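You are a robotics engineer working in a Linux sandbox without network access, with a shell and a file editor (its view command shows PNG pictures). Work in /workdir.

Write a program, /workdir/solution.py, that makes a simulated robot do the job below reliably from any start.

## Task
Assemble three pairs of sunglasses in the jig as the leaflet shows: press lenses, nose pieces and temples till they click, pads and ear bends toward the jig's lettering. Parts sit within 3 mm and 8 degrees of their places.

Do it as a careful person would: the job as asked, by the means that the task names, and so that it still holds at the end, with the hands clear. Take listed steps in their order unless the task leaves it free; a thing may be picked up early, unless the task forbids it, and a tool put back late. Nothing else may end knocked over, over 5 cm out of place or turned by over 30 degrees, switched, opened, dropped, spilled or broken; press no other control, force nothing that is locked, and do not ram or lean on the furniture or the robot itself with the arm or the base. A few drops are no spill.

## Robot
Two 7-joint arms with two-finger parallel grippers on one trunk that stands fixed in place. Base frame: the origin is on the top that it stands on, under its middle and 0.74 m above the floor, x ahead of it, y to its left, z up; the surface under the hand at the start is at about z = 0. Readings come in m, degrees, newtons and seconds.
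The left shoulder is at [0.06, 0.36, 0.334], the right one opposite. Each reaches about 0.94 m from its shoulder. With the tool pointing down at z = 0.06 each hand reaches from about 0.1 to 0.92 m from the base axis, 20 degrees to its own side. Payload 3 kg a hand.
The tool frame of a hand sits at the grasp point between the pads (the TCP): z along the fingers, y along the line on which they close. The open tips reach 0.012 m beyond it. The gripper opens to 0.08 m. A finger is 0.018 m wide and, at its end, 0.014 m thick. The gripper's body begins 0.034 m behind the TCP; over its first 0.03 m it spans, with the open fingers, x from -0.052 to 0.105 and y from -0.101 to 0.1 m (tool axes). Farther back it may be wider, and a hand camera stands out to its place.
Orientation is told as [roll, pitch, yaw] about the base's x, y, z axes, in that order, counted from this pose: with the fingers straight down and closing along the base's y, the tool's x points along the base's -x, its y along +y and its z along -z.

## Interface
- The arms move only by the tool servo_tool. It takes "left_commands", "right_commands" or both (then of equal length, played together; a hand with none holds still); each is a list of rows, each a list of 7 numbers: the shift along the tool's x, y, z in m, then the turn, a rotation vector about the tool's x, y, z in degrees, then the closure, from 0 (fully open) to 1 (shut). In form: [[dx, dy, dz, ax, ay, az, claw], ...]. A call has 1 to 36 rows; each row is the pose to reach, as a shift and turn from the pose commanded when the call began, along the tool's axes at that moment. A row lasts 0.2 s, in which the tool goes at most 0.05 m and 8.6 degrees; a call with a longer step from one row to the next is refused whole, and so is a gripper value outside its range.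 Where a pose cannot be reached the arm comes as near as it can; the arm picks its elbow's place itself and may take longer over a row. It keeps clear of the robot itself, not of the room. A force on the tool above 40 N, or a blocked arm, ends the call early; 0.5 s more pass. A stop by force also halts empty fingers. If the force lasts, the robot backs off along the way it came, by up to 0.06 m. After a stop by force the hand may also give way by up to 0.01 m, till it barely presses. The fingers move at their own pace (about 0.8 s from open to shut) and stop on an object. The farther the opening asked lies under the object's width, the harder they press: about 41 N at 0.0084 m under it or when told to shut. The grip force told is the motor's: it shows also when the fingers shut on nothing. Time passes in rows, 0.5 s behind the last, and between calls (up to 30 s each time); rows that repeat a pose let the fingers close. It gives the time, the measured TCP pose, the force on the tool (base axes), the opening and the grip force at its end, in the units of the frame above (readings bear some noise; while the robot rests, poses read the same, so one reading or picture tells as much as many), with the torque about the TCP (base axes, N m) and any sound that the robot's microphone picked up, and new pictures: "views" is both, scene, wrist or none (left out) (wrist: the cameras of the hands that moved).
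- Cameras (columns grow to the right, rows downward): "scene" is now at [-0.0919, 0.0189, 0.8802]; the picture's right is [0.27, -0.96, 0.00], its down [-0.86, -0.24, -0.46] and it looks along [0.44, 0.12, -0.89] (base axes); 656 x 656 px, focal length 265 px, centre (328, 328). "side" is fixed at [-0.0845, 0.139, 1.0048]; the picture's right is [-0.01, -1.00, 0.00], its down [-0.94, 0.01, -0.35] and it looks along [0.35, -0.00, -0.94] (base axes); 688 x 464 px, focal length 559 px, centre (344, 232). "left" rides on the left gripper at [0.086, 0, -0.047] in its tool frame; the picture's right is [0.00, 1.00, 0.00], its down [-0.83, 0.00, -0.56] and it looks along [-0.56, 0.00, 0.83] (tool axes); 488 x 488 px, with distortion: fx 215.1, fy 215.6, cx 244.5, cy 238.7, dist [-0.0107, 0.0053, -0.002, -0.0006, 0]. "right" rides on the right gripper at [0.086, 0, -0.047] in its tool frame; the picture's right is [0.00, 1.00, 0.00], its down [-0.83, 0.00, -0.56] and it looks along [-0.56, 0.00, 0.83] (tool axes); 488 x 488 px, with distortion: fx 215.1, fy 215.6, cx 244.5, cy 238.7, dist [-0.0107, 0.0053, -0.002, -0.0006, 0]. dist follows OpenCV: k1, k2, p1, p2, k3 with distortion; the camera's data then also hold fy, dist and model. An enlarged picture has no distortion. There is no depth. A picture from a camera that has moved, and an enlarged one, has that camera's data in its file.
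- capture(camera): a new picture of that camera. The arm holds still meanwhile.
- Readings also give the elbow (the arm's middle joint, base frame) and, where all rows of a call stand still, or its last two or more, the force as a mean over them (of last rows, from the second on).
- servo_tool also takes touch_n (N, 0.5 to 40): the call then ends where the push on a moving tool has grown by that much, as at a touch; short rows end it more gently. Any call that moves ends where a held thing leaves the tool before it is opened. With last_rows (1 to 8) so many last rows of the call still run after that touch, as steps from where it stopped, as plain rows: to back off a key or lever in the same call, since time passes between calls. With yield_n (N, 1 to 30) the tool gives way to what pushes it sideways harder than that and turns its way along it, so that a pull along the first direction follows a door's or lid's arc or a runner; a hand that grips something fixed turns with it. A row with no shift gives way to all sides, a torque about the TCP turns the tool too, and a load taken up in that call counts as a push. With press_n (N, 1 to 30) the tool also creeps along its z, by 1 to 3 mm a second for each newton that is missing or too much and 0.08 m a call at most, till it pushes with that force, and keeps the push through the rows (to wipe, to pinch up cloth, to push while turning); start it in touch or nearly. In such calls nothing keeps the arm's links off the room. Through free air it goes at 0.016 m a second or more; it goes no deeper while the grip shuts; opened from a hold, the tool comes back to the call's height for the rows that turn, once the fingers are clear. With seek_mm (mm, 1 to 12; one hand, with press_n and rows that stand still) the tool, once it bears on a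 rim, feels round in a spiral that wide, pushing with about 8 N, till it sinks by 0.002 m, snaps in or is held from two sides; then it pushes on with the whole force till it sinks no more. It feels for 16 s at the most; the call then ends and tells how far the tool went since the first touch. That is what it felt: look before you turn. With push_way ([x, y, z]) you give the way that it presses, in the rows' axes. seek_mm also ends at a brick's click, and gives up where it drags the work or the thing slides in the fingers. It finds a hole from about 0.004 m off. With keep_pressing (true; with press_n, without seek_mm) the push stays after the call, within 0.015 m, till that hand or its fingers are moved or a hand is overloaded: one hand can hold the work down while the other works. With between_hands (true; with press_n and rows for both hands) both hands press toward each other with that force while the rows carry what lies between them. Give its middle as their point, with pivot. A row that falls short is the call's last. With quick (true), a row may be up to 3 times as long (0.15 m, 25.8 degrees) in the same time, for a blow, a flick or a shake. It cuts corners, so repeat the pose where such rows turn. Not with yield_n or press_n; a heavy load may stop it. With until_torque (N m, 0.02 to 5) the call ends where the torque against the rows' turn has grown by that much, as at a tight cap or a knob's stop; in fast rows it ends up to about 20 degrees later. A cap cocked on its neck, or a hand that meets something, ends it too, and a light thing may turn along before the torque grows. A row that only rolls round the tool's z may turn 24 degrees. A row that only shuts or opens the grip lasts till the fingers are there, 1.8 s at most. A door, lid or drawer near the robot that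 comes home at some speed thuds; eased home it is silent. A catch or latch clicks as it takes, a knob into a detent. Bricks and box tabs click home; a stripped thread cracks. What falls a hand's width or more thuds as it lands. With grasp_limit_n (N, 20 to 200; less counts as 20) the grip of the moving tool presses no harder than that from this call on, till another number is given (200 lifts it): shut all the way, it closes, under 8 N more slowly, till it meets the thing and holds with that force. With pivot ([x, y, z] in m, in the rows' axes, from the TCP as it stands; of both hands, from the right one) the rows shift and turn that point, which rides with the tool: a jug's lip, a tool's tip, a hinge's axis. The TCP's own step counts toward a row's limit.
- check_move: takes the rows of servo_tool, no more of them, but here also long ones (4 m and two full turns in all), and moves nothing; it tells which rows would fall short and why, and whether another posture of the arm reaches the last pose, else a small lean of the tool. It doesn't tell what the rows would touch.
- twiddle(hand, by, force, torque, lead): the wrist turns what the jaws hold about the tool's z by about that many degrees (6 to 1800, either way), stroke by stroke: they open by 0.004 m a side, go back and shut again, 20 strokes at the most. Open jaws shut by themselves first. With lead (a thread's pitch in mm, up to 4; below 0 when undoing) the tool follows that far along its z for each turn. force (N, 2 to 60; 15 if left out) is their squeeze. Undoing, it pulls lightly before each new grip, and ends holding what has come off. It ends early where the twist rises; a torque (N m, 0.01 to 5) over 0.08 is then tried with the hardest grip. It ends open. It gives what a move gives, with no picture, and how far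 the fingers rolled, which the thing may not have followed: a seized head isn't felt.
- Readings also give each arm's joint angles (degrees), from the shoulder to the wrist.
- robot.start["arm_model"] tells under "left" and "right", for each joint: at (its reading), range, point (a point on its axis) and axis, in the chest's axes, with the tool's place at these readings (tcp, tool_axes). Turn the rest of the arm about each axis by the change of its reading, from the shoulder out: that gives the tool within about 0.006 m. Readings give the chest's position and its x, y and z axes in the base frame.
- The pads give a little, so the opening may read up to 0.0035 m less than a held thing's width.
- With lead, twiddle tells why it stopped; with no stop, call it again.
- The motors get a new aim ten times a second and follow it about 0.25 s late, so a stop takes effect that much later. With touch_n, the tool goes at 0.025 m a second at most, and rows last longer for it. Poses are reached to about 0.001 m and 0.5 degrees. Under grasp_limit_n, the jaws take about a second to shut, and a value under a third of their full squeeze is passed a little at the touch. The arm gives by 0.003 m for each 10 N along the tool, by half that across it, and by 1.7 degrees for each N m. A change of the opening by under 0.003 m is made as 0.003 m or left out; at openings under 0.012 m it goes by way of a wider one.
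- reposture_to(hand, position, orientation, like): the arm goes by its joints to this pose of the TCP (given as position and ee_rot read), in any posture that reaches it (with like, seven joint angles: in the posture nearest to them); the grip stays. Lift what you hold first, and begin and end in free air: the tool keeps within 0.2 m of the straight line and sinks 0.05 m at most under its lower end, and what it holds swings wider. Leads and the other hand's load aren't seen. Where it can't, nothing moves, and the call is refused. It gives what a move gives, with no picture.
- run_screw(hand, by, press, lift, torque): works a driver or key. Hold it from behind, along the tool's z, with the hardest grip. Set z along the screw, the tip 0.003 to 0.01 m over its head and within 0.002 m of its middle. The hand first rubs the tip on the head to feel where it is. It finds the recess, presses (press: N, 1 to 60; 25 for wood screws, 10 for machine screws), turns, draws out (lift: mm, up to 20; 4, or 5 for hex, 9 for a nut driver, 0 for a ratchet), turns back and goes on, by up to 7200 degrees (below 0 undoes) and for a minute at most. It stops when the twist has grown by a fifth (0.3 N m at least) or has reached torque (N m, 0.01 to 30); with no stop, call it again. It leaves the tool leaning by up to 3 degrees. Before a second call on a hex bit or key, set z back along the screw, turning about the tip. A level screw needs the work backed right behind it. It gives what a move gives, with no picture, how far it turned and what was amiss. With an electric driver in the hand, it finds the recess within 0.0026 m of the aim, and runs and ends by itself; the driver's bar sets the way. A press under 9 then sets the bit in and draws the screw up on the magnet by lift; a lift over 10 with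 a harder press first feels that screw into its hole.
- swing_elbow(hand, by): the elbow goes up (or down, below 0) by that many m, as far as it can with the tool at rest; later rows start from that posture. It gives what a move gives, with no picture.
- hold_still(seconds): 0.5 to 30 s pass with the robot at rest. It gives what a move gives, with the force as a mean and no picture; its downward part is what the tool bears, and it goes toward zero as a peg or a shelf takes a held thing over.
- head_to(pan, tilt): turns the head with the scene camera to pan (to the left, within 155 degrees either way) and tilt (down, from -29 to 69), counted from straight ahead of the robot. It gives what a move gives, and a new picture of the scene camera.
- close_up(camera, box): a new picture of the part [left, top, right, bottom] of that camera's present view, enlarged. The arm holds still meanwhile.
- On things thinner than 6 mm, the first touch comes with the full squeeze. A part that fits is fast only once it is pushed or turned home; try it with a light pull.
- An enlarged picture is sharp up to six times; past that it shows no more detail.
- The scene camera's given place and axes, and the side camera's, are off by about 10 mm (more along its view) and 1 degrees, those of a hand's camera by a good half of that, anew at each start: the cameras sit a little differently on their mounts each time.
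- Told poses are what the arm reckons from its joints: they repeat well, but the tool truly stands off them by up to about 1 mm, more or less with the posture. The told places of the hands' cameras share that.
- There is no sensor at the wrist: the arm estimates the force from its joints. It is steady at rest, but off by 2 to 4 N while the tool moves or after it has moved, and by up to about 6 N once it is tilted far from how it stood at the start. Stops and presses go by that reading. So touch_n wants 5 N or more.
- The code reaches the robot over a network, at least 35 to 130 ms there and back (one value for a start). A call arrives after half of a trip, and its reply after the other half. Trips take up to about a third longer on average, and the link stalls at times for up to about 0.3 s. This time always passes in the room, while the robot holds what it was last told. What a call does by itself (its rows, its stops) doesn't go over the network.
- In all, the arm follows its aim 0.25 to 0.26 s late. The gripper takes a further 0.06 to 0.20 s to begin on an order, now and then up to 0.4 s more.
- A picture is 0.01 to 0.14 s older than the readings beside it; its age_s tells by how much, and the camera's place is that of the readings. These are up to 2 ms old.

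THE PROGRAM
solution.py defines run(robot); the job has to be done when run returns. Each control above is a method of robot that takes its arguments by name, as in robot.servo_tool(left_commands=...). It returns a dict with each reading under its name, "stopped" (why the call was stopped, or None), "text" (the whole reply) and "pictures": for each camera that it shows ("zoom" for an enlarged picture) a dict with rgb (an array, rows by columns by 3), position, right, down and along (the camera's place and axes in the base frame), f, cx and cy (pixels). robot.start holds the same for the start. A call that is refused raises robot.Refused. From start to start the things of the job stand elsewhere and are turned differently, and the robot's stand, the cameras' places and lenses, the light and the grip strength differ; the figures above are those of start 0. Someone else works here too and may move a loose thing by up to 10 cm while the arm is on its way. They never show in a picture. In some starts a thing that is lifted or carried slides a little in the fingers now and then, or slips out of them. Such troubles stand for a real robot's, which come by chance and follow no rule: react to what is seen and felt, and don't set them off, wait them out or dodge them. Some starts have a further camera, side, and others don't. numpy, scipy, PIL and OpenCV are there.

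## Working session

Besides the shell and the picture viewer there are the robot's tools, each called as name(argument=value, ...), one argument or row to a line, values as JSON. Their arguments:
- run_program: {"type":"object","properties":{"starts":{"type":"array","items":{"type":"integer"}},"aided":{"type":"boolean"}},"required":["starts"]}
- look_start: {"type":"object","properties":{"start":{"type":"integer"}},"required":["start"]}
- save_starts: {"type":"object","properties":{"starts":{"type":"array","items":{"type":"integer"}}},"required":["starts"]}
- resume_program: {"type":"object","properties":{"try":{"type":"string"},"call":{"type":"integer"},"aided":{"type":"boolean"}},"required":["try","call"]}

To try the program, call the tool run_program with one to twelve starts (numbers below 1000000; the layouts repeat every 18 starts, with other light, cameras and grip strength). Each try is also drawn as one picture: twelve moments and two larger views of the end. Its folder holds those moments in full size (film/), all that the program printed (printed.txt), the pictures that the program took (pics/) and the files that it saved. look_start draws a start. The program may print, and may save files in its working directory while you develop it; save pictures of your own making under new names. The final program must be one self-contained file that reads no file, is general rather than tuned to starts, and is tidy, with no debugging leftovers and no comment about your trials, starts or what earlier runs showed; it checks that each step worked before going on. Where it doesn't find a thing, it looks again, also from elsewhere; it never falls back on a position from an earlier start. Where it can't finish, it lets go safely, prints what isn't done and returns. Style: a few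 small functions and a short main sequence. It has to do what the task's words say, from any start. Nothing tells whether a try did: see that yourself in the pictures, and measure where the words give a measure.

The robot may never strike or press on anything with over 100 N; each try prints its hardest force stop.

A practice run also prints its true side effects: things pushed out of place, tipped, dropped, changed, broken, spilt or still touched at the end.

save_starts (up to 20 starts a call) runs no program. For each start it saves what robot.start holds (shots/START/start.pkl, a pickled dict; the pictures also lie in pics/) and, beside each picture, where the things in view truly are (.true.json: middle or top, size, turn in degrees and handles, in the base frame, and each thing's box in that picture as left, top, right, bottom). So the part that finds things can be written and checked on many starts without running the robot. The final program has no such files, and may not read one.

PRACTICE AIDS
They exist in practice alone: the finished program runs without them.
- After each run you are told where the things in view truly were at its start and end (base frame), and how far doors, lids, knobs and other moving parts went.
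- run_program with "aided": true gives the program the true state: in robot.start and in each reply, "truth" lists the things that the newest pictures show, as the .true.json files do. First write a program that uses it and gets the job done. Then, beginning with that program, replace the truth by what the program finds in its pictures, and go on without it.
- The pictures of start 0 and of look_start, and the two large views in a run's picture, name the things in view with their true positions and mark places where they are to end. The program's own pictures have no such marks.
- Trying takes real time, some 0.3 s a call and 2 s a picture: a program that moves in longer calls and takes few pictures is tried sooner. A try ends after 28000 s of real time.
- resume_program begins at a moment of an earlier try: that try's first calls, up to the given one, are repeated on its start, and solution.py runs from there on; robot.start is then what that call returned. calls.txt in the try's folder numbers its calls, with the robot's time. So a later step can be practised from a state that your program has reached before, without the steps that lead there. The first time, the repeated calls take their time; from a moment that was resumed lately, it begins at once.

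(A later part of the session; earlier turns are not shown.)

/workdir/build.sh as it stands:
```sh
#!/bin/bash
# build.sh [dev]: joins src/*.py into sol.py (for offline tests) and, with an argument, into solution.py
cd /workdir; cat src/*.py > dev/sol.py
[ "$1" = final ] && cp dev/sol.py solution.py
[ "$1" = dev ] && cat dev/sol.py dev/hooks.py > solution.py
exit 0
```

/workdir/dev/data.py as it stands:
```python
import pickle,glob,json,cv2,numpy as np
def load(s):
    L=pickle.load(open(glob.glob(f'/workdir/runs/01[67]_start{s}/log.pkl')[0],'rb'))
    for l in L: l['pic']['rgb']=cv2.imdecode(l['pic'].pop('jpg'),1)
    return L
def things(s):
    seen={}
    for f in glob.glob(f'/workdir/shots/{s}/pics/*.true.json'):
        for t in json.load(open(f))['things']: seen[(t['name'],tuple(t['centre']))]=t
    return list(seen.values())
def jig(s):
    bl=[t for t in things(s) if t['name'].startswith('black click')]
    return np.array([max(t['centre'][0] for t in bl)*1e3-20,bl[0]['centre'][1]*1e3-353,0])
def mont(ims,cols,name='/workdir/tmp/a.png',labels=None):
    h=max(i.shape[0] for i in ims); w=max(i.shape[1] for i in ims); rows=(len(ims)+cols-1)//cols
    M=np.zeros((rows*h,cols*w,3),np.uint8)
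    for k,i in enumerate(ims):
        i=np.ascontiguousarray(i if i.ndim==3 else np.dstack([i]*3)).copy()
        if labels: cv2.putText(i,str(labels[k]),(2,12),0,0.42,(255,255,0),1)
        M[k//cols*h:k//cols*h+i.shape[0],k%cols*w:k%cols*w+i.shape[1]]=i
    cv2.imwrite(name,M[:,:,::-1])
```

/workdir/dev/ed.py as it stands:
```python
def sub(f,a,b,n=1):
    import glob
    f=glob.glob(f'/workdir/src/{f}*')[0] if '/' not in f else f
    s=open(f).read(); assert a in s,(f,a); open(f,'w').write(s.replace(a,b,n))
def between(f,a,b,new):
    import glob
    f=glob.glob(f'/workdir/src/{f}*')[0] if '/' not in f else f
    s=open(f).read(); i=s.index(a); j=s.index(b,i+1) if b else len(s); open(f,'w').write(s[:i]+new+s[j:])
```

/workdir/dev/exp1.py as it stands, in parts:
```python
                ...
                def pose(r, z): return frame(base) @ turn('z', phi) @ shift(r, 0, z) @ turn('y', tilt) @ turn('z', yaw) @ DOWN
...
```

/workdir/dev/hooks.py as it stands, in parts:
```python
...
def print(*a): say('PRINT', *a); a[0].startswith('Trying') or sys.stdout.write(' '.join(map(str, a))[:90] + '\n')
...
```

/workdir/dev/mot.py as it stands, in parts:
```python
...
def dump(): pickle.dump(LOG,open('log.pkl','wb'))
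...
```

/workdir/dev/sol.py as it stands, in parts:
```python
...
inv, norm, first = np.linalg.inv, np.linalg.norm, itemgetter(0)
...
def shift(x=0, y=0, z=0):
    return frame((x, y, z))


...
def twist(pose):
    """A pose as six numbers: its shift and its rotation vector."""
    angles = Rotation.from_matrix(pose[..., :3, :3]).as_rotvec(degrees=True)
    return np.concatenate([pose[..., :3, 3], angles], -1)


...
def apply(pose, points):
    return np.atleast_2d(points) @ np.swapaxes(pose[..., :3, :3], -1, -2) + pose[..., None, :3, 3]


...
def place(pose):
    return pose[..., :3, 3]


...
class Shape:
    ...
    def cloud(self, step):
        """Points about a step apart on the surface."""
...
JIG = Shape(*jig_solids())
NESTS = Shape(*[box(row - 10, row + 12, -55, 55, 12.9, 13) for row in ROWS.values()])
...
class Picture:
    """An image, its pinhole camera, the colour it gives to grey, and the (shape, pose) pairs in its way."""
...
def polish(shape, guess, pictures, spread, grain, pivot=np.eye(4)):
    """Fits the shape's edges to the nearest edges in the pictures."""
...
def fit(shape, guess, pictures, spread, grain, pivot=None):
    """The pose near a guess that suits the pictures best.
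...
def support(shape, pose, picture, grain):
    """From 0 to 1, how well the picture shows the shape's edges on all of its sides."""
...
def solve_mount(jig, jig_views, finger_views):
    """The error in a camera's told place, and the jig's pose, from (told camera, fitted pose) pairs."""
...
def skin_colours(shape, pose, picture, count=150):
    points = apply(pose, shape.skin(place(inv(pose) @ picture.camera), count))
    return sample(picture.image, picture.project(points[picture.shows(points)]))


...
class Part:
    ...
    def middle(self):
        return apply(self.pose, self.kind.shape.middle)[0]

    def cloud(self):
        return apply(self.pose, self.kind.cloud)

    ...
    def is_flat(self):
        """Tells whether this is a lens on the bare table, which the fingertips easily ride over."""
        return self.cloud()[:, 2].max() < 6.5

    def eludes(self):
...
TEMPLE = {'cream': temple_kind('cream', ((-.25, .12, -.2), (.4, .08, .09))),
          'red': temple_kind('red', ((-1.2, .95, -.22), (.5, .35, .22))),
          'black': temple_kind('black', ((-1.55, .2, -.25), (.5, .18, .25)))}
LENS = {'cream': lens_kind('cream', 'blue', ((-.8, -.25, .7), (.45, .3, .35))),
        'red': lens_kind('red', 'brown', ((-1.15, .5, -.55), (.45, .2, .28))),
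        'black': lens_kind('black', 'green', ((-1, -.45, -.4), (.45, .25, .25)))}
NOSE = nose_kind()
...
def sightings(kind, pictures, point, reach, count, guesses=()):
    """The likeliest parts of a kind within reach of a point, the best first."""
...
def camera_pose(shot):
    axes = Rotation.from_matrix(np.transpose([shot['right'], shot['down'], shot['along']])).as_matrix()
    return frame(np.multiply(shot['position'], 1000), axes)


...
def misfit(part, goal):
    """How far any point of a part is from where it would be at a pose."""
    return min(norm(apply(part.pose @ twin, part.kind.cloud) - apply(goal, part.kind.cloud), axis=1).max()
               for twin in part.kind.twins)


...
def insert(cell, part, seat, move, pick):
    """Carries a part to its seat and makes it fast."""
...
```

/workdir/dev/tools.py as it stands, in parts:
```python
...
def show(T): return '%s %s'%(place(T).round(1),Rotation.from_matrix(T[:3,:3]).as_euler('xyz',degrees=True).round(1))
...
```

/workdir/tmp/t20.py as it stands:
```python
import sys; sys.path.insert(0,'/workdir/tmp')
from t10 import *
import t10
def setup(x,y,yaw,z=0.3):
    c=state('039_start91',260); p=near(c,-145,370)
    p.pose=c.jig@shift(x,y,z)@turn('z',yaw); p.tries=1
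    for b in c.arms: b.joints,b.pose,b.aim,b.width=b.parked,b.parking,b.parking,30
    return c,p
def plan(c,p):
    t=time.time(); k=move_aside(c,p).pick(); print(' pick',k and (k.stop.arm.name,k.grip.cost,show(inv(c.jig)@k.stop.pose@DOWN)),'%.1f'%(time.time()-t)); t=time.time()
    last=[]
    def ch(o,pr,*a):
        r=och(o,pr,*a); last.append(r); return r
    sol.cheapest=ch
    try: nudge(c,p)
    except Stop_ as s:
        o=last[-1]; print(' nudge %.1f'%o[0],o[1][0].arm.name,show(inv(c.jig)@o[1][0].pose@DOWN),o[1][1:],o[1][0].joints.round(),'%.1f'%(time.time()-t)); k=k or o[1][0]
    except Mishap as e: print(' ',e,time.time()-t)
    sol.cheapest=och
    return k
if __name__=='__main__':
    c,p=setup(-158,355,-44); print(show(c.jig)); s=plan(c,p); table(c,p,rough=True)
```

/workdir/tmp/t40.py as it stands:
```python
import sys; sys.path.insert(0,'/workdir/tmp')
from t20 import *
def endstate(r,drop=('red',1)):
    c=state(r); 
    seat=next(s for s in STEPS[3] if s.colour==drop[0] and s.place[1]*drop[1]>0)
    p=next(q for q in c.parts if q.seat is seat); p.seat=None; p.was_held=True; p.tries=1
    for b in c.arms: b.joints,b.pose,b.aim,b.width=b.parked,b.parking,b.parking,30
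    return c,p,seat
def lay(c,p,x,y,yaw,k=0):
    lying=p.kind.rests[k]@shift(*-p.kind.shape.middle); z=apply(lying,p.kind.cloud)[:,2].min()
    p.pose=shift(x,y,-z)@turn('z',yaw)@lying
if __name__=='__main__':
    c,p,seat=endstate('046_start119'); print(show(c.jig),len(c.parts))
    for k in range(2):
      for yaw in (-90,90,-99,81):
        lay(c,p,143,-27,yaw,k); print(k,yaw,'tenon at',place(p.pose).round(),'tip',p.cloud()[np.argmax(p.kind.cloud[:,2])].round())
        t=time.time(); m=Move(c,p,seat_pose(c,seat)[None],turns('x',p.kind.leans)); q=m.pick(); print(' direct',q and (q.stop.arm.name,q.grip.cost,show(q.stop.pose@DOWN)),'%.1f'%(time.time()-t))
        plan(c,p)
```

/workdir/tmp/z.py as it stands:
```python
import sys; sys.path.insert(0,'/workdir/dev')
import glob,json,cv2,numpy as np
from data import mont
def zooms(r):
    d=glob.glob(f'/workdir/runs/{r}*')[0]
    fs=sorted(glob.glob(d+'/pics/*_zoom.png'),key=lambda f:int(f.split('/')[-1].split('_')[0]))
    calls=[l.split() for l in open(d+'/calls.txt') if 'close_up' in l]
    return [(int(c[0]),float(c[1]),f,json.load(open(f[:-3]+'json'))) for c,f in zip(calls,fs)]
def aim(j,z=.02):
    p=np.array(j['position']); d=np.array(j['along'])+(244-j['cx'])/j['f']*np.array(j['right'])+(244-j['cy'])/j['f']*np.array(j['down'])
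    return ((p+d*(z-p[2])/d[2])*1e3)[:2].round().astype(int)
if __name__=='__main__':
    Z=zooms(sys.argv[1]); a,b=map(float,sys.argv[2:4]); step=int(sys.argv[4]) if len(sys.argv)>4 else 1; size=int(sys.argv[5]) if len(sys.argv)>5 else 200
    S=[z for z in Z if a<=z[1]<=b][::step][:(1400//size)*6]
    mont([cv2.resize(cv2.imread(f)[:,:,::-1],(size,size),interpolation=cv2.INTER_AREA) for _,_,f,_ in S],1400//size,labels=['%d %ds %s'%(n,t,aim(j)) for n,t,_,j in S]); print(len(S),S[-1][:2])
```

View /workdir/tmp/a.png

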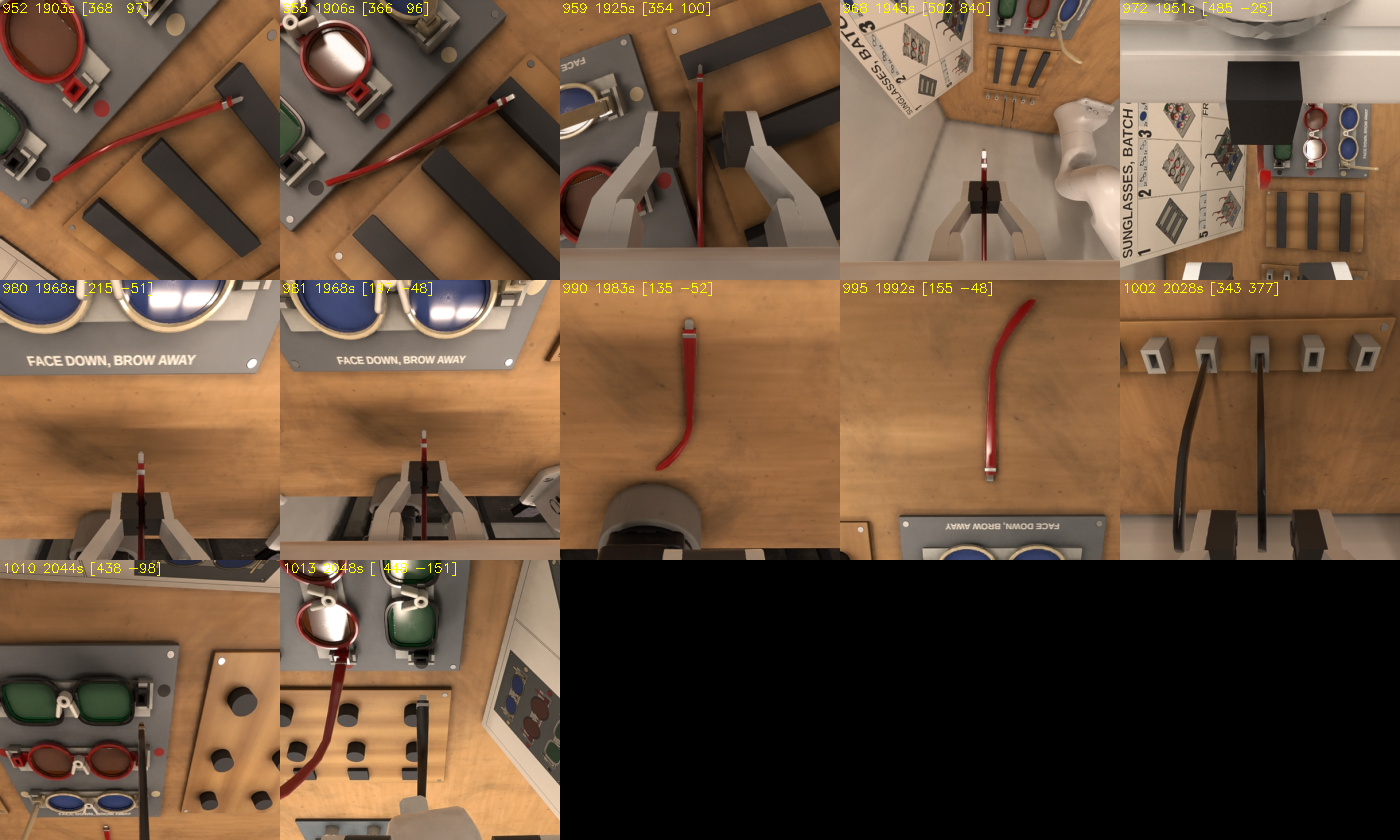

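```bash
cd /workdir && cat src/30_vision.py; python - <<'E'
import sys; sys.path.insert(0,'/workdir/tmp')
from z import *
for n,t,f,j in zooms('051_start137'):
    if 955<n<1003 or n>1050: print(n,t,aim(j),(np.array(j['position'])*1e3).round(),np.round(j['along'],2),round(j['f']))
E
```

```text
# ---------------------------------------------------------------- vision

TRAITS = np.array([[1 / 3, 1, 0], [1 / 3, -1, -1], [1 / 3, 0, 1]], np.float32)


class Picture:
    """An image, its pinhole camera, the colour it gives to grey, and the (shape, pose) pairs in its way."""

    def __init__(self, image, camera, focal, centre, grey=160, blockers=()):
        self.image, self.camera, self.focal, self.centre = image, camera, focal, centre
        self.grey, self.blockers = grey, blockers

    def project(self, points):
        local = (points - place(self.camera)) @ self.camera[:3, :3]
        return local[..., :2] / np.maximum(local[..., 2:], 1) * self.focal + self.centre

    def shows(self, points):
        pixels = self.project(points)
        seen = ((pixels > 3) & (pixels < np.array(self.image.shape[1::-1]) - 4)).all(1)
        for shape, pose in self.blockers:
            seen &= ~shape.hides(apply(inv(pose), points), place(inv(pose) @ self.camera))
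        return seen

    def around(self, point, radius, grain):
        """The part round a point, turned to face it and resampled to a grain in mm a pixel."""
        sight = point - place(self.camera)
        right = unit(np.cross(self.camera[:3, 1], sight))
        axes = np.c_[right, np.cross(unit(sight), right), unit(sight)]
        return self.warped(axes, norm(sight) / grain, np.full(2, radius / grain), np.full(2, int(2 * radius / grain)))

    def warped(self, axes, focal, centre, size):
        """The view from the same place with other axes and another lens."""
        def lens(f, c):
            return np.array([[f, 0, c[0]], [0, f, c[1]], [0, 0, 1]])
        fine = int(np.clip(np.ceil(self.focal / focal), 1, 6))
        mapping = lens(focal * fine, (centre + .5) * fine - .5) @ axes.T @ self.camera[:3, :3]
        image = cv2.warpPerspective(self.image, mapping @ inv(lens(self.focal, self.centre)), tuple(size * fine),
                                    flags=cv2.INTER_LINEAR, borderMode=cv2.BORDER_REPLICATE)
        image = cv2.resize(image, tuple(size), interpolation=cv2.INTER_AREA)
        return Picture(image, frame(place(self.camera), axes), focal, centre, self.grey)

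    def from_above(self, point, size, grain):
        """A map of the level square round a point, in which things keep their size wherever they lie."""
        sight = (point - place(self.camera)) @ DOWN[:3, :3] / grain
        return self.warped(DOWN[:3, :3], sight[2], size / 2 - sight[:2], np.full(2, size))

    def tones(self):
        return cv2.GaussianBlur(np.sqrt(self.image.astype(np.float32)), (0, 0), 0.9)

    def edge_field(self):
        """For each pixel a complex number: how surely an edge runs there, at twice the angle of its normal."""
        tones = self.tones()
        slope = cv2.Sobel(tones, cv2.CV_32F, 1, 0, scale=1 / 8) + 1j * cv2.Sobel(tones, cv2.CV_32F, 0, 1, scale=1 / 8)
        field = (slope ** 2).sum(2)
        strength = np.sqrt(np.abs(field))
        return field / (strength + 1e-6) / (strength + 0.3)


def sample(image, pixels):
    rows, columns = (np.clip(pixels[..., k] + .5, 0, image.shape[1 - k] - 1).astype(int) for k in (1, 0))
    return image[rows, columns]


def seen_outline(shape, pose, picture, count):
    points, along = shape.outline(place(inv(pose) @ picture.camera), count)
    seen = picture.shows(apply(pose, points))
    return points[seen], along[seen]


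def edge_pixels(picture, poses, points, along):
    """Where edge points fall in the picture, and their normals there as complex numbers."""
    pixels = picture.project(apply(poses, points))
    tangent = (picture.project(apply(poses, points + along / 10)) - pixels) @ (1, 1j)
    return pixels, 1j * tangent / (np.abs(tangent) + 1e-9)


def doubt(pose, picture, spread):
    """The covariance of a pose from its spread along and about its axes, and along the line of sight."""
    sight = np.r_[unit(place(inv(pose) @ picture.camera)), 0, 0, 0] * spread[6]
    return np.diag(np.square(spread[:6])) + np.outer(sight, sight)


def climb(shape, guess, pictures, spread, grains, pivot):
    """Improves a rough pose by drawing many round it and following those that best lie on edges."""
    centred = guess @ pivot
    mean, scatter = np.zeros(6), doubt(centred, pictures[0], spread)
    prior, margin = inv(scatter), 2.5 * np.trace(scatter[:3, :3]) ** .5
    pose = guess
    for grain in grains:
        views = []
        for picture in pictures:
            patch = picture.around(apply(pose, shape.middle)[0], 1.1 * shape.radius + margin, grain)
            views.append((patch, patch.edge_field(), seen_outline(shape, pose, picture, 200)))
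        for _ in range(4):
            steps = rng.multivariate_normal(mean, scatter, 200)
            poses = centred @ untwist(steps) @ inv(pivot)
            scores = -0.002 * (steps @ prior * steps).sum(1)
            for patch, field, outline in views:
                pixels, normals = edge_pixels(patch, poses, *outline)
                scores += (sample(field, pixels) * normals.conj() ** 2).real.sum(1) / 150 / len(views)
            best = steps[np.argsort(-scores)[:16]]
            mean, scatter = best.mean(0), 0.7 * np.cov(best.T) + 0.3 * scatter
        pose = centred @ untwist(mean) @ inv(pivot)
    return pose


def nearest_edges(tones, pixels, normals, reach):
    """Along each normal, the distance to the likeliest edge within about reach pixels, and a weight for it."""
    steps = np.arange(-2 * reach - 2, 2 * reach + 2.1, .5)
    line = (pixels @ (1, 1j))[:, None] + normals[:, None] * steps
    values = cv2.remap(tones, line.real.astype(np.float32), line.imag.astype(np.float32), cv2.INTER_CUBIC,
                       borderMode=cv2.BORDER_REPLICATE)
    slope = norm(values[:, 2:] - values[:, :-2], axis=2)
    before, here, after, steps = slope[:, :-2], slope[:, 1:-1], slope[:, 2:], steps[2:-2]
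    merit = (here >= before) * (here > after) * np.minimum(here, .6) * np.exp(-(steps / reach) ** 2 / 2)
    best = np.arange(len(merit)), merit.argmax(1)
    nudge = (before - after)[best] / np.minimum((before - 2 * here + after)[best], -1e-9) / 4
    return steps[best[1]] + np.clip(nudge, -.5, .5), np.clip((merit[best] - .06) / .3, 0, 1)


def polish(shape, guess, pictures, spread, grain, pivot=np.eye(4)):
    """Fits the shape's edges to the nearest edges in the pictures."""
    centred = guess @ pivot
    patches = [picture.around(apply(guess, shape.middle)[0], 1.15 * shape.radius + 5, grain) for picture in pictures]
    tones = [patch.tones() for patch in patches]
    step, prior = np.zeros(6), 3 * inv(doubt(centred, pictures[0], spread))
    for reach in (3, 2.5, 2, 1.5, 1.5):
        poses = centred @ untwist(step + np.eye(7, 6, -1) / 100) @ inv(pivot)
        table = np.zeros((0, 8))
        for picture, patch, tone in zip(pictures, patches, tones):
            pixels, normals = edge_pixels(patch, poses, *seen_outline(shape, poses[0], picture, 400))
            if normals.size:
                slopes = ((pixels[1:] - pixels[0]) @ (1, 1j) * normals[0].conj()).real * 100
                edges = nearest_edges(tone, pixels[0], normals[0], reach)
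                table = np.vstack([table, np.column_stack([*slopes, *edges])])
        slopes, gaps, weights, change = table[:, :6], table[:, 6], table[:, 7], np.zeros(6)
        for _ in range(6):
            trust = weights / (1 + (2 * (gaps - slopes @ change) / reach) ** 2)
            change = np.linalg.solve(slopes.T * trust @ slopes + prior, slopes.T * trust @ gaps - prior @ step)
        step += change
    return centred @ untwist(step) @ inv(pivot)


def fit(shape, guess, pictures, spread, grain, pivot=None):
    """The pose near a guess that suits the pictures best.

    The spread counts in the frame of a pivot, or else at the shape's middle along the base's axes."""
    pivot = frame(shape.middle, guess[:3, :3].T) if pivot is None else pivot
    rough = climb(shape, guess, pictures, spread, (4 * grain, 2.5 * grain, 1.5 * grain), pivot)
    return polish(shape, rough, pictures, spread, grain, pivot)


def support(shape, pose, picture, grain):
    """From 0 to 1, how well the picture shows the shape's edges on all of its sides."""
    patch = picture.around(apply(pose, shape.middle)[0], 1.15 * shape.radius + 5, grain)
    pixels, normals = edge_pixels(patch, pose, *seen_outline(shape, pose, picture, 400))
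    if len(pixels) < 30:
        return 0
    gaps, weights = nearest_edges(patch.tones(), pixels, normals, 1.5)
    found = weights / (1 + gaps ** 2) * (np.cos(np.angle(sample(patch.edge_field(), pixels) / normals ** 2)) > .6)
    outward = normals * np.sign(((pixels - patch.centre) @ (1, 1j) / normals).real)
    sides = (np.angle(outward) / np.pi * 3 + 3).astype(int) % 6
    counts = np.bincount(sides)
    return np.exp(np.average(np.log(np.bincount(sides, found) / (counts + 1e-9) + .02), weights=np.minimum(counts, 12)))


def solve_mount(jig, jig_views, finger_views):
    """The error in a camera's told place, and the jig's pose, from (told camera, fitted pose) pairs."""
    def gaps(view, pose, mount, marks):
        camera, seen = view
        a, b = apply(inv(camera) @ seen, marks), apply(inv(camera @ mount) @ pose, marks)
        return ((a[:, :2] / a[:, 2:] - b[:, :2] / b[:, 2:]) * a[:, 2:]).ravel()

    def residuals(x):
        mount, pose = untwist(x[:6]), jig @ untwist([*x[6:9], 0, 0, x[9]])
        pads = np.vstack([rectangle(0, 0, z, 9, 25) for z in (-5, 12)])
        return np.concatenate([*[gaps(view, pose, mount, rectangle(0, 0, 10, 110, 90)) for view in jig_views],
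                               *[4 * gaps(view, np.eye(4), mount, pads) for view in finger_views],
                               x[:6] * np.repeat([.03, .3], 3)])

    x = least_squares(residuals, np.zeros(10), loss='soft_l1', f_scale=.4).x
    return untwist(x[:6]), jig @ untwist([*x[6:9], 0, 0, x[9]])


def skin_colours(shape, pose, picture, count=150):
    points = apply(pose, shape.skin(place(inv(pose) @ picture.camera), count))
    return sample(picture.image, picture.project(points[picture.shows(points)]))


def traits(colours, grey):
    """The logarithms of brightness, redness and blueness."""
    return np.log(colours / grey + .03).astype(np.float32) @ TRAITS


def likeness(colours, grey, tint):
    """How well colours suit a tint, which is a mean and a spread of their traits."""
    return np.exp(-(((traits(colours, grey) - tint[0]) / tint[1]) ** 2).sum(-1) / 2).astype(np.float32)


def silhouette(picture, tint):
    """A picture of only those patches that have a tint's hue, without the edges that show through them."""
    found = traits(cv2.GaussianBlur(picture.image, (0, 0), .7), picture.grey)
    hue = found @ (0, 1, 1j) / complex(*tint[0][1:])
    darkness = tint[0][0] - found[..., 0]
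    share = np.clip([3 * hue.real - .6, 2 - np.abs(np.angle(hue)) / .45, 3 + 4 * darkness], 0, 1).prod(0)
    image = 160 * np.exp(share[..., None] * (tint[0] @ inv(TRAITS)))
    return Picture(image.astype(np.uint8), picture.camera, picture.focal, picture.centre, 160, picture.blockers)


def bow(picture, pose, half_width):
    """The thickness of a thin thing seen along a pose's x, and how far its middle bows toward the pose's -z."""
    across, up = np.meshgrid(np.linspace(-1, 1, 25), np.arange(-9, 9.1, .25))
    tones = sample(picture.tones(), picture.project(apply(pose, np.stack([0 * up, across * half_width, up], -1))))
    cover = np.clip(norm(tones - np.linspace(tones[0], tones[-1], len(tones)), axis=2) / 2 - .4, 1e-6, 1)
    return cover.sum(0).mean() / 4, np.polyfit(across[0], (cover * up).sum(0) / cover.sum(0), 2)[0]


def correlate(spectrum, pixels, values):
    """The mean of a map times the values at some pixels, for every shift of those pixels."""
    template = np.zeros(spectrum.shape, np.complex64)
    columns, rows = np.round(pixels - len(spectrum) / 2).astype(int).T
    np.add.at(template, (rows, columns), values / len(pixels))
    return spectrum * fft.fft2(template).conj()


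def matches(shape, tint, attitudes, picture, point, reach, grain):
    """Rough poses within reach of a point, from the best match of outline and colour on."""
    size = fft.next_fast_len(int(2 * (reach + 1.3 * shape.radius) / grain))
    view = picture.from_above(point, size, grain)
    edges = fft.fft2(view.edge_field().astype(np.complex64))
    colour = fft.fft2(likeness(view.image, picture.grey, tint))
    surround = correlate(colour, view.project(oval(*point, shape.radius, shape.radius)), -.4)
    poses, scores = frame(point) @ np.array(attitudes) @ shift(*-shape.middle), []
    for pose in poses:
        eye = place(inv(pose) @ view.camera)
        pixels, normals = edge_pixels(view, pose, *shape.outline(eye, int(12 * shape.radius / grain)))
        inside = correlate(colour, view.project(apply(pose, shape.skin(eye, 100))), .6)
        scores.append(fft.ifft2(correlate(edges, pixels, normals ** 2) + inside + surround).real)
    best, choice = np.max(scores, 0), np.argmax(scores, 0)
    rows, columns = np.nonzero(best == cv2.dilate(best, np.ones((9, 9))))
    offsets = np.c_[size / 2 - columns, rows - size / 2, 0 * rows] * grain
    return [frame(offsets[k]) @ poses[choice[rows[k], columns[k]]] for k in np.argsort(-best[rows, columns])
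            if np.abs(offsets[k]).max() <= reach]


959 1925.3 [354 100] [306. 118. 192.] [-0.17  0.04 -0.98] 365
968 1945.1 [502 840] [ 427. -119.  439.] [ 0.08  0.9  -0.43] 214
972 1951.0 [485 -25] [390.   0. 654.] [ 0.17  0.08 -0.98] 477
980 1968.2 [215 -51] [278. -49. 118.] [-0.61  0.01 -0.79] 280
981 1968.5 [197 -48] [278. -49. 118.] [-0.61  0.01 -0.79] 214
990 1983.8 [135 -52] [294. -53. 254.] [-0.57 -0.   -0.82] 611
995 1992.1 [155 -48] [154. -46. 301.] [ 0.3  -0.   -0.95] 562
1002 2028.8 [343 377] [342. 224. 196.] [ 0.02  0.66 -0.75] 422
1057 2153.9 [361 -31] [433. -31. 251.] [-0.56 -0.   -0.83] 568
1062 2162.5 [360 -26] [222. -25. 222.] [ 0.56 -0.   -0.83] 622
1064 2164.6 [431 -26] [359. -25. 255.] [ 0.56 -0.   -0.83] 569
1067 2169.9 [442 -29] [540.  68. 223.] [-0.4  -0.4  -0.83] 620
1069 2171.9 [298 -28] [350.  22. 255.] [-0.4  -0.4  -0.83] 569
1074 2179.3 [295 -27] [160. -27. 221.] [ 0.56 -0.   -0.83] 620
1081 2264.8 [369 -27] [297. -27. 252.] [ 0.56 -0.   -0.83] 569
1083 2266.9 [369 -28] [438. -27. 250.] [ 0.  0. -1.] 569
1085 2269.4 [440 -28] [369. -27. 251.] [ 0.56 -0.   -0.83] 566
1088 2274.6 [433 -28] [ 530. -125.  220.] [-0.4   0.4  -0.83] 622
1090 2277.0 [289 -28] [339. -78. 251.] [-0.4   0.4  -0.83] 569
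1095 2284.7 [288 -26] [150. -25. 222.] [ 0.56 -0.   -0.83] 622
1102 2378.4 [359 -27] [287. -26. 254.] [ 0.56 -0.   -0.83] 569
1104 2380.5 [360 -27] [431. -26. 258.] [ 0.  0. -1.] 569
1106 2383.0 [431 -26] [359. -26. 255.] [ 0.56 -0.   -0.83] 569
1109 2388.2 [443 -29] [540.  68. 223.] [-0.4  -0.4  -0.83] 619
1111 2390.5 [299 -28] [350.  23. 255.] [-0.4  -0.4  -0.83] 569
1116 2399.5 [295 -27] [160. -27. 220.] [ 0.56  0.   -0.83] 620
1123 2492.1 [368 -27] [297. -27. 251.] [ 0.56  0.   -0.83] 566
1125 2494.2 [369 -28] [437. -28. 249.] [ 0.01  0.   -1.  ] 569
1127 2496.6 [440 -27] [369. -27. 252.] [ 0.56 -0.   -0.83] 566
1130 2501.9 [433 -28] [ 529. -125.  220.] [-0.4   0.4  -0.83] 622
1132 2504.1 [289 -28] [339. -79. 251.] [-0.4   0.4  -0.83] 569
1137 2513.1 [287 -26] [150. -25. 222.] [ 0.56 -0.   -0.83] 619
1144 2596.2 [359 -26] [287. -25. 255.] [ 0.56 -0.   -0.83] 571
1146 2598.3 [359 -26] [431. -25. 257.] [ 0. -0. -1.] 566
1148 2600.7 [430 -26] [359. -25. 254.] [ 0.56 -0.   -0.83] 569
1151 2605.9 [442 -29] [540.  68. 222.] [-0.4  -0.39 -0.83] 622
1153 2607.9 [297 -28] [349.  23. 255.] [-0.4  -0.4  -0.83] 571
1158 2617.1 [295 -27] [159. -27. 221.] [ 0.56  0.   -0.83] 622
1165 2692.3 [369 -27] [297. -28. 251.] [ 0.56  0.   -0.83] 569
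1167 2694.4 [369 -28] [438. -28. 250.] [ 0.  0. -1.] 572
1169 2696.7 [440 -28] [369. -27. 251.] [ 0.57  0.   -0.82] 568
1172 2701.9 [433 -28] [ 529. -125.  221.] [-0.4   0.4  -0.83] 622
1174 2704.0 [289 -28] [339. -79. 252.] [-0.4   0.4  -0.83] 569
1179 2713.8 [288 -26] [150. -25. 223.] [ 0.56  0.   -0.83] 619
1186 2792.4 [359 -27] [288. -25. 254.] [ 0.56  0.   -0.83] 569
1188 2794.5 [359 -26] [431. -26. 258.] [ 0.  0. -1.] 569
1190 2796.9 [431 -27] [359. -26. 255.] [ 0.56 -0.   -0.83] 569
1193 2802.2 [442 -29] [540.  68. 222.] [-0.4  -0.4  -0.83] 620
1195 2804.4 [298 -28] [350.  23. 255.] [-0.4  -0.4  -0.83] 566
1200 2813.4 [296 -27] [159. -27. 220.] [ 0.56  0.   -0.83] 620
```

```bash
cd /workdir && cat > tmp/t41.py <<'E'
import sys; sys.path.insert(0,'/workdir/tmp')
from t40 import *
from z import zooms
Z={n:(f,j) for n,t,f,j in zooms('051_start137')}
def P(n,mount=np.eye(4),grey=160):
    f,j=Z[n]; return Picture(np.ascontiguousarray(cv2.imread(f)[:,:,::-1]),camera_pose(j)@mount,j['f'],np.array([j['cx'],j['cy']])-.5,grey)
if __name__=='__main__':
    jig=shift(365,-30,0)
    # mount of the right camera from views of the jig
    views=[];greys=[]
    for n in sorted(Z)[:22]:
        f,j=Z[n]; p=P(n); pose=fit(JIG,jig,[p],(8,8,8,1,1,1,4),.8); pose=polish(JIG,pose,[p],(10,10,10,3,3,3,0),.55)
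        s=support(JIG,pose,p,.55); print(n,np.round(j['position'],2),round(j['f']),round(s,2),show(inv(p.camera)@pose@inv(jig)@p.camera),np.median(skin_colours(NESTS,pose,p),0))
E
python tmp/t41.py; head -70 runs/051_start137/calls.txt | grep -n close_up | head -30; cat runs/051_start137/pics/$(ls runs/051_start137/pics | grep zoom.json | head -1)
```

```text
12 [0.43 0.1  0.56] 214 0.38 [-3.4 -3.8 -7. ] [ 0.2  0.8 -0. ] [220. 204. 183.]
14 [ 0.43 -0.1   0.56] 214 0.33 [ 8.5 -0.8 -3.6] [ 0.6 -0.4 -0.2] [196. 182. 163.]
18 [ 0.2  -0.03  0.24] 401 0.63 [ 3.6 -2.5 -5.4] [ 0.3  0.  -0.2] [220. 205. 183.]
21 [0.36 0.14 0.24] 402 0.64 [ 3.7 -2.2 -4.7] [ 0.3  0.1 -0.2] [231. 215. 193.]
24 [ 0.52 -0.03  0.24] 402 0.61 [ 3.9 -2.1 -5. ] [ 0.4  0.2 -0.2] [188.5 176.  158. ]
26 [ 0.51 -0.18  0.19] 401 0.7 [ 4.4 -1.3 -5.7] [ 0.5  0.1 -0.2] [174. 162. 144.]
28 [ 0.36 -0.24  0.19] 401 0.66 [ 4.  -1.7 -5.4] [ 0.5  0.2 -0.2] [179.  166.5 148. ]
31 [0.51 0.13 0.19] 402 0.61 [ 4.2 -1.2 -4.7] [ 0.4  0.  -0.1] [225.5 210.  188.5]
33 [0.51 0.13 0.19] 634 0.73 [ 4.2 -1.9 -4.7] [ 0.3  0.1 -0.1] [210. 195. 175.]
39 [ 0.2  -0.03  0.24] 401 0.61 [4.2 1.6 2.2] [-0.3 -0.2 -0.2] [205. 184. 161.]
42 [ 0.36 -0.19  0.24] 402 0.61 [3.3 2.3 2.7] [-0.3 -0.2 -0.1] [189. 170. 149.]
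45 [ 0.53 -0.03  0.24] 401 0.58 [2.8 1.6 2.2] [-0.3 -0.2 -0.2] [165. 149. 130.]
47 [0.52 0.13 0.19] 402 0.64 [3.5 1.9 1.4] [-0.3 -0.3 -0.1] [188. 169. 149.]
49 [0.36 0.19 0.19] 401 0.65 [3.8 1.4 2.1] [-0.3 -0.3 -0.2] [215. 193. 170.]
52 [ 0.52 -0.19  0.19] 401 0.72 [3.  2.5 2. ] [-0.3 -0.1 -0.2] [182. 163. 143.]
54 [ 0.52 -0.19  0.19] 626 0.75 [2.4 1.4 3.2] [-0.4 -0.1 -0.1] [189. 170. 148.]
58 [0.36 0.14 0.34] 517 0 [-0. -0.  0.] [0. 0. 0.] [nan nan nan]
61 [0.54 0.31 0.34] 517 0 [-0.  0. -0.] [-0. -0.  0.] [nan nan nan]
66 [ 0.45 -0.41  0.26] 559 0 [ 0. -0. -0.] [-0. -0. -0.] [nan nan nan]
68 [ 0.52 -0.41  0.33] 559 0 [-0. -0. -0.] [-0.  0. -0.] [nan nan nan]
72 [ 0.32 -0.38  0.18] 852 0 [-0. -0. -0.] [ 0.  0. -0.] [nan nan nan]
74 [ 0.36 -0.35  0.15] 845 0 [-0. -0. -0.] [-0.  0.  0.] [nan nan nan]
12:12 14.2 s close_up
14:14 17.9 s close_up
18:18 28.6 s close_up
21:21 33.1 s close_up
24:24 37.2 s close_up
26:26 39.4 s close_up
28:28 41.2 s close_up
31:31 45.2 s close_up
33:33 47.2 s close_up
39:39 57.4 s close_up
42:42 61.9 s close_up
45:45 66.2 s close_up
47:47 68.3 s close_up
49:49 70.1 s close_up
52:52 73.9 s close_up
54:54 75.9 s close_up
58:58 82.0 s close_up
61:61 86.2 s close_up
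66:66 95.2 s close_up
68:68 104.0 s close_up
{"position": [0.4274, 0.101, 0.5597], "right": [0.0017, 1.0, -0.0022], "down": [1.0, -0.0017, 0.0026], "along": [0.0026, -0.0022, -1.0], "f": 214.1, "cx": 243.9, "cy": 237.0, "age_s": 0.024}
numpy/_core/fromnumeric.py:3860: RuntimeWarning: Mean of empty slice.
  return _methods._mean(a, axis=axis, dtype=dtype,
numpy/_core/_methods.py:136: RuntimeWarning: invalid value encountered in divide
  ret = um.true_divide(
```

```bash
cd /workdir && cat > tmp/t42.py <<'E'
import sys; sys.path.insert(0,'/workdir/tmp')
from t41 import *
jig=shift(365,-30,0); M={}
for name,ns in (('left',(18,21,24,26,28,31)),('right',(39,42,45,47,49,52))):
    views=[];g=[]
    for n in ns:
        p=P(n); pose=fit(JIG,jig,[p],(8,8,8,1,1,1,4),.8); pose=polish(JIG,pose,[p],(10,10,10,3,3,3,0),.55); views.append((p.camera,pose)); g.append(np.median(skin_colours(NESTS,pose,p),0))
    M[name]=(solve_mount(jig,views,[])[0],np.median(g,0))
pickle.dump(M,open('tmp/M137.pkl','wb'))
kind=TEMPLE['red']; c,p,seat=endstate('046_start119')
for name in ('right',):
  pics=[P(n,*M[name]) for n in (990,995)]
  for rep in range(4):
    for k,yaw in ((2,0),(2,180),(3,0),(3,180)):
        lay(c,p,140,-49,yaw,k); mid=p.middle()
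        if place(p.pose)[0]<mid[0]: continue
        found=sightings(kind,pics,mid,20,1,[p.pose])
        print(name,k,yaw,mid.round(),[(round(q.merit,2),q.middle().round().astype(int).tolist(),round(np.ptp(q.cloud()[:,2]))) for q in found[:4]])
E
python tmp/t42.py
```

```text
right 2 0 [140. -49.  26.] [(np.float64(0.2), [135, -30, -17], 21), (np.float64(0.19), [139, -26, -4], 12), (np.float64(0.19), [134, -26, 2], 25), (np.float64(0.18), [134, -28, 3], 24)]
right 3 180 [140. -49.  50.] [(np.float64(0.19), [134, -26, 1], 22), (np.float64(0.19), [134, -28, 0], 22), (np.float64(0.19), [135, -30, -17], 21), (np.float64(0.18), [134, -28, -1], 23)]
right 2 0 [140. -49.  26.] [(np.float64(0.23), [136, -27, -11], 16), (np.float64(0.19), [134, -28, 0], 22), (np.float64(0.18), [139, -26, -4], 13), (np.float64(0.18), [135, -27, -4], 21)]
right 3 180 [140. -49.  50.] [(np.float64(0.23), [136, -27, -11], 16), (np.float64(0.19), [134, -26, 2], 24), (np.float64(0.18), [135, -27, -7], 15), (np.float64(0.17), [134, -28, -1], 23)]
right 2 0 [140. -49.  26.] [(np.float64(0.19), [139, -26, -5], 12), (np.float64(0.18), [134, -29, 0], 22), (np.float64(0.18), [134, -26, -1], 17), (np.float64(0.17), [134, -27, -2], 22)]
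right 3 180 [140. -49.  50.] [(np.float64(0.21), [131, -26, -2], 24), (np.float64(0.19), [134, -26, 2], 25), (np.float64(0.19), [135, -27, -4], 20), (np.float64(0.18), [136, -30, -17], 21)]
right 2 0 [140. -49.  26.] [(np.float64(0.2), [134, -28, -1], 22), (np.float64(0.18), [135, -27, -4], 21), (np.float64(0.18), [131, -26, -2], 24), (np.float64(0.17), [134, -26, 2], 24)]
right 3 180 [140. -49.  50.] [(np.float64(0.2), [139, -26, -4], 12), (np.float64(0.19), [135, -27, -4], 17), (np.float64(0.19), [134, -26, 2], 24), (np.float64(0.19), [134, -28, 0], 22)]
```

```bash
cd /workdir && python - <<'E'
import sys; sys.path.insert(0,'/workdir/dev')
from ed import *
sub('40',"        return self.cloud()[:, 2].max() < 6.5\n","        return self.kind in LENS.values() and self.cloud()[:, 2].max() < 6.5\n")
E
./build.sh; grep -n "is_flat" -r src; cat runs/051_start133/printed.txt | head -5; python - <<'E'
import sys; sys.path.insert(0,'/workdir/tmp')
from z import *
Z=zooms('051_start133')
print([(n,int(t),tuple(aim(j).tolist())) for n,t,f,j in Z if 1000<t<1800][::2])
E
```

```text
src/40_parts.py:70:    def is_flat(self):
src/40_parts.py:75:        return self.is_flat() and self.misses > 1
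src/40_parts.py:86:        found, cloud, skew = [], self.cloud(), 6 if self.is_flat() else 13
src/80_job.py:84:        steepest = 5 if part.is_flat() and part.tries < 5 else 90
src/70_cell.py:205:        if part.is_flat():
Trying again: a red front is no longer where it was.
Trying again: a black front does not go down.
Trying again: a nose piece does not lie on its seat.
Trying again: a nose piece does not lie on its seat.
Trying again: a nose piece does not lie on its seat.
[(534, 1004, (365, 23)), (539, 1009, (248, -345)), (554, 1049, (307, 24)), (564, 1066, (295, 23)), (581, 1098, (507, -299)), (586, 1108, (500, -294)), (596, 1127, (454, -1)), (607, 1144, (363, 21)), (621, 1171, (137, -161)), (633, 1199, (452, 20)), (643, 1215, (440, 23)), (649, 1227, (442, 21)), (654, 1237, (449, 21)), (662, 1249, (527, -3)), (674, 1268, (441, 15)), (679, 1277, (442, 28)), (689, 1297, (452, 21)), (699, 1313, (441, 22)), (705, 1324, (442, 21)), (710, 1334, (450, 20)), (718, 1346, (528, -2)), (730, 1366, (442, 16)), (735, 1375, (442, 27)), (745, 1396, (451, 21)), (755, 1411, (440, 22)), (761, 1423, (294, 23)), (768, 1433, (438, 20)), (773, 1438, (366, 22)), (780, 1448, (441, 24)), (786, 1460, (449, 21)), (794, 1472, (526, -1)), (806, 1492, (441, 16)), (811, 1500, (442, 27)), (821, 1520, (452, 21)), (831, 1536, (441, 22)), (837, 1547, (442, 22)), (842, 1557, (450, 21)), (850, 1569, (527, -2)), (862, 1588, (442, 16)), (867, 1597, (442, 28)), (877, 1616, (452, 21)), (887, 1633, (440, 22)), (893, 1644, (441, 23)), (898, 1654, (449, 21)), (906, 1666, (529, -2)), (918, 1686, (442, 17)), (934, 1715, (295, 21)), (939, 1722, (437, 22)), (946, 1731, (365, 23)), (958, 1754, (302, -43)), (964, 1763, (366, -42))]
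```

```bash
cd /workdir && python tmp/z.py 051_start133 1165 1420 1 200
```

```text
35 (758, 1415.7)
```

View /workdir/tmp/a.png

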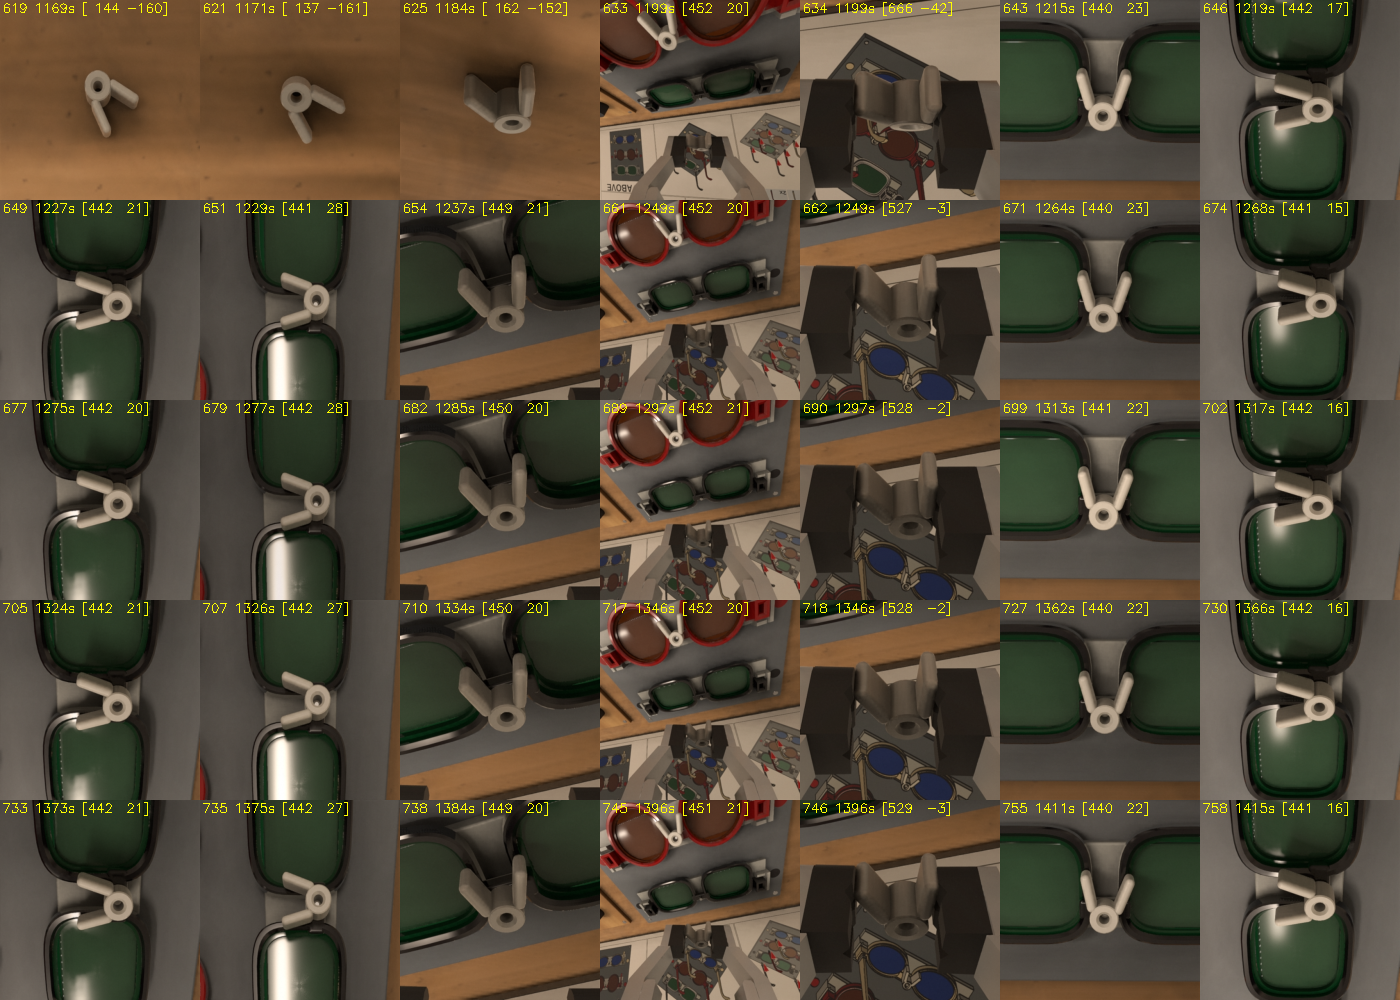

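```bash
cd /workdir && cat > tmp/t43.py <<'E'
import sys; sys.path.insert(0,'/workdir/tmp')
from tools_ import *
E
cat > tmp/fin.py <<'E'
# replay helpers for final-build runs
import sys; sys.path.insert(0,'/workdir/dev'); sys.path.insert(0,'/workdir/tmp')
from tools import *
from z import zooms
class Run:
    def __init__(s,r,jig):
        s.Z={n:(f,j) for n,t,f,j in zooms(r)}; s.jig=shift(*jig); s.M=[]
        ns=[n for n in sorted(s.Z)[:30] if 395<s.Z[n][1]['f']<410]
        for part in (ns[:6],ns[6:12]):
            views=[];g=[]
            for n in part:
                p=s.P(n); pose=fit(JIG,s.jig,[p],(8,8,8,1,1,1,4),.8); pose=polish(JIG,pose,[p],(10,10,10,3,3,3,0),.55); views.append((p.camera,pose)); g.append(np.median(skin_colours(NESTS,pose,p),0))
            m,j=solve_mount(s.jig,views,[]); s.M.append((m,np.median(g,0),j,s.Z[part[0]][1]['f']))
            print(part,show(m),show(j))
    def P(s,n,k=None):
        f,j=s.Z[n]; m,g=(np.eye(4),160) if k is None else s.M[k][:2]
        return Picture(np.ascontiguousarray(cv2.imread(f)[:,:,::-1]),camera_pose(j)@m,j['f'],np.array([j['cx'],j['cy']])-.5,g)
E
cat > tmp/t43.py <<'E'
from fin import *
R=Run('051_start133',(365,20))
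ns=sorted(R.Z)
for k in (0,1):
  goal=R.M[k][2]@shift(80,0,23.8)
  for a in (643,649,671,677,699,705,727,733,755,780,803,809,831,837,859,865,887,893,915):
    a=min(ns,key=lambda n:abs(n-a)); b=ns[ns.index(a)+1]
    pics=[R.P(a,k),R.P(b,k)]
    f=sightings(NOSE,pics,apply(goal,NOSE.shape.middle)[0],20,1,[goal])
    print(k,a,b,round(f[0].merit,2),twist(inv(goal)@f[0].pose).round(1),round(misfit(f[0],goal),1))
E
cd tmp && python t43.py
```

```text
[18, 21, 24, 26, 28, 31] [-0.1  0.4  6.8] [ 0.2 -0.7  0.2] [365.1  20.9   0.9] [ 0.   0.  -0.6]
[39, 42, 45, 47, 49, 52] [ 0.5 -3.7  1.9] [-0.4 -0.5  0.8] [365.2  20.1  -0.1] [ 0.  0. -0.]
0 643 646 0.34 [ 0.6  2.   4.1 -0.4 -1.4 -0.3] 4.7
0 649 651 0.4 [ 1.5  0.5  1.9  0.7  1.4 -1.3] 3.1
0 671 674 0.34 [ 1.2  1.8  4.1 -0.4 -1.6 -0.4] 4.8
0 677 679 0.35 [ 2.4  0.2  2.2  0.9  1.2 -1.6] 3.9
0 699 702 0.37 [ 1.   1.5  3.6  0.4 -0.4 -1.9] 4.3
0 705 707 0.32 [ 2.4  0.1  2.   0.9  1.7 -2.8] 4.0
0 727 730 0.33 [ 1.4  1.7  3.8 -0.3 -1.  -0.7] 4.4
0 733 735 0.35 [ 2.5  0.3  2.   0.9  1.4 -1.8] 3.9
0 755 758 0.33 [ 0.9  1.6  3.5  0.3 -0.4 -4.2] 4.7
0 780 783 0.33 [ 0.9  1.5  3.5 -0.2 -0.7 -4.1] 4.5
0 803 806 0.35 [ 1.3  2.1  3.3  0.3 -0.7 -1.3] 4.3
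0 809 811 0.43 [ 2.3  0.7  2.1  0.9  1.5 -2. ] 4.0
0 831 834 0.33 [ 1.3  2.3  3.9 -0.2 -1.  -2.6] 5.0
0 837 839 0.39 [ 2.4  0.9  1.9  0.9  0.7 -3.6] 4.1
0 859 862 0.34 [ 1.3  1.8  3.7  0.2 -0.5 -3.1] 4.8
0 865 867 0.33 [ 2.2  0.4  1.6  1.4  2.3 -4.4] 4.2
0 887 890 0.32 [ 0.7  2.4  3.5 -0.5 -2.  -4.4] 4.8
0 893 895 0.34 [ 1.6  1.3  2.1  1.2  1.  -5.7] 4.6
0 915 918 0.35 [ 0.8  1.9  3.2  0.4 -0.3  0.7] 3.9
1 643 646 0.21 [ 2.   4.6  4.7 -0.8 -0.1 -2.7] 7.4
1 649 651 0.24 [ 3.4  4.7  4.3  1.2  1.6 -2.5] 8.2
1 671 674 0.21 [ 2.6  4.5  4.9 -1.2  0.2 -2.7] 7.8
1 677 679 0.22 [ 4.6  4.2  4.5  0.9  1.9 -3.2] 8.9
1 699 702 0.21 [ 2.4  4.1  4.3 -0.7 -0.8 -3.3] 7.1
1 705 707 0.21 [ 4.8  4.3  4.5  0.6  0.3 -3.4] 8.9
1 727 730 0.2 [ 2.7  4.2  4.4 -1.1  0.  -3.1] 7.3
1 733 735 0.22 [  4.8   5.7   6.2  10.9 -11.   -0.7] 11.6
1 755 758 0.21 [ 2.3  4.   4.  -1.  -0.5 -5.8] 7.4
1 780 783 0.14 [ 2.3  1.4  0.4 -0.6  1.1 -6.5] 4.7
1 803 806 0.19 [ 2.7  4.7  4.1 -1.1 -0.3 -3.1] 7.5
1 809 811 0.27 [ 4.2  4.9  4.5  1.1  1.8 -3.3] 9.1
1 831 834 0.15 [ 2.7  2.1  0.8 -0.7  0.2 -5. ] 5.0
1 837 839 0.24 [ 4.3  5.   4.2  0.8  0.5 -5. ] 9.3
1 859 862 0.15 [-2.1  3.6 -0.1  0.9  2.8 -4.7] 5.8
1 865 867 0.23 [  4.6   5.7   6.6   2.8 -13.1  -0.3] 11.4
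1 887 890 0.16 [ 2.   2.1 -0.  -0.2  1.2 -7.3] 5.3
1 893 895 0.22 [ 4.1  5.4  4.6  0.9  0.7 -7. ] 10.2
1 915 918 0.21 [ 2.3  4.7  4.2 -0.7 -0.9 -0.7] 6.8
```

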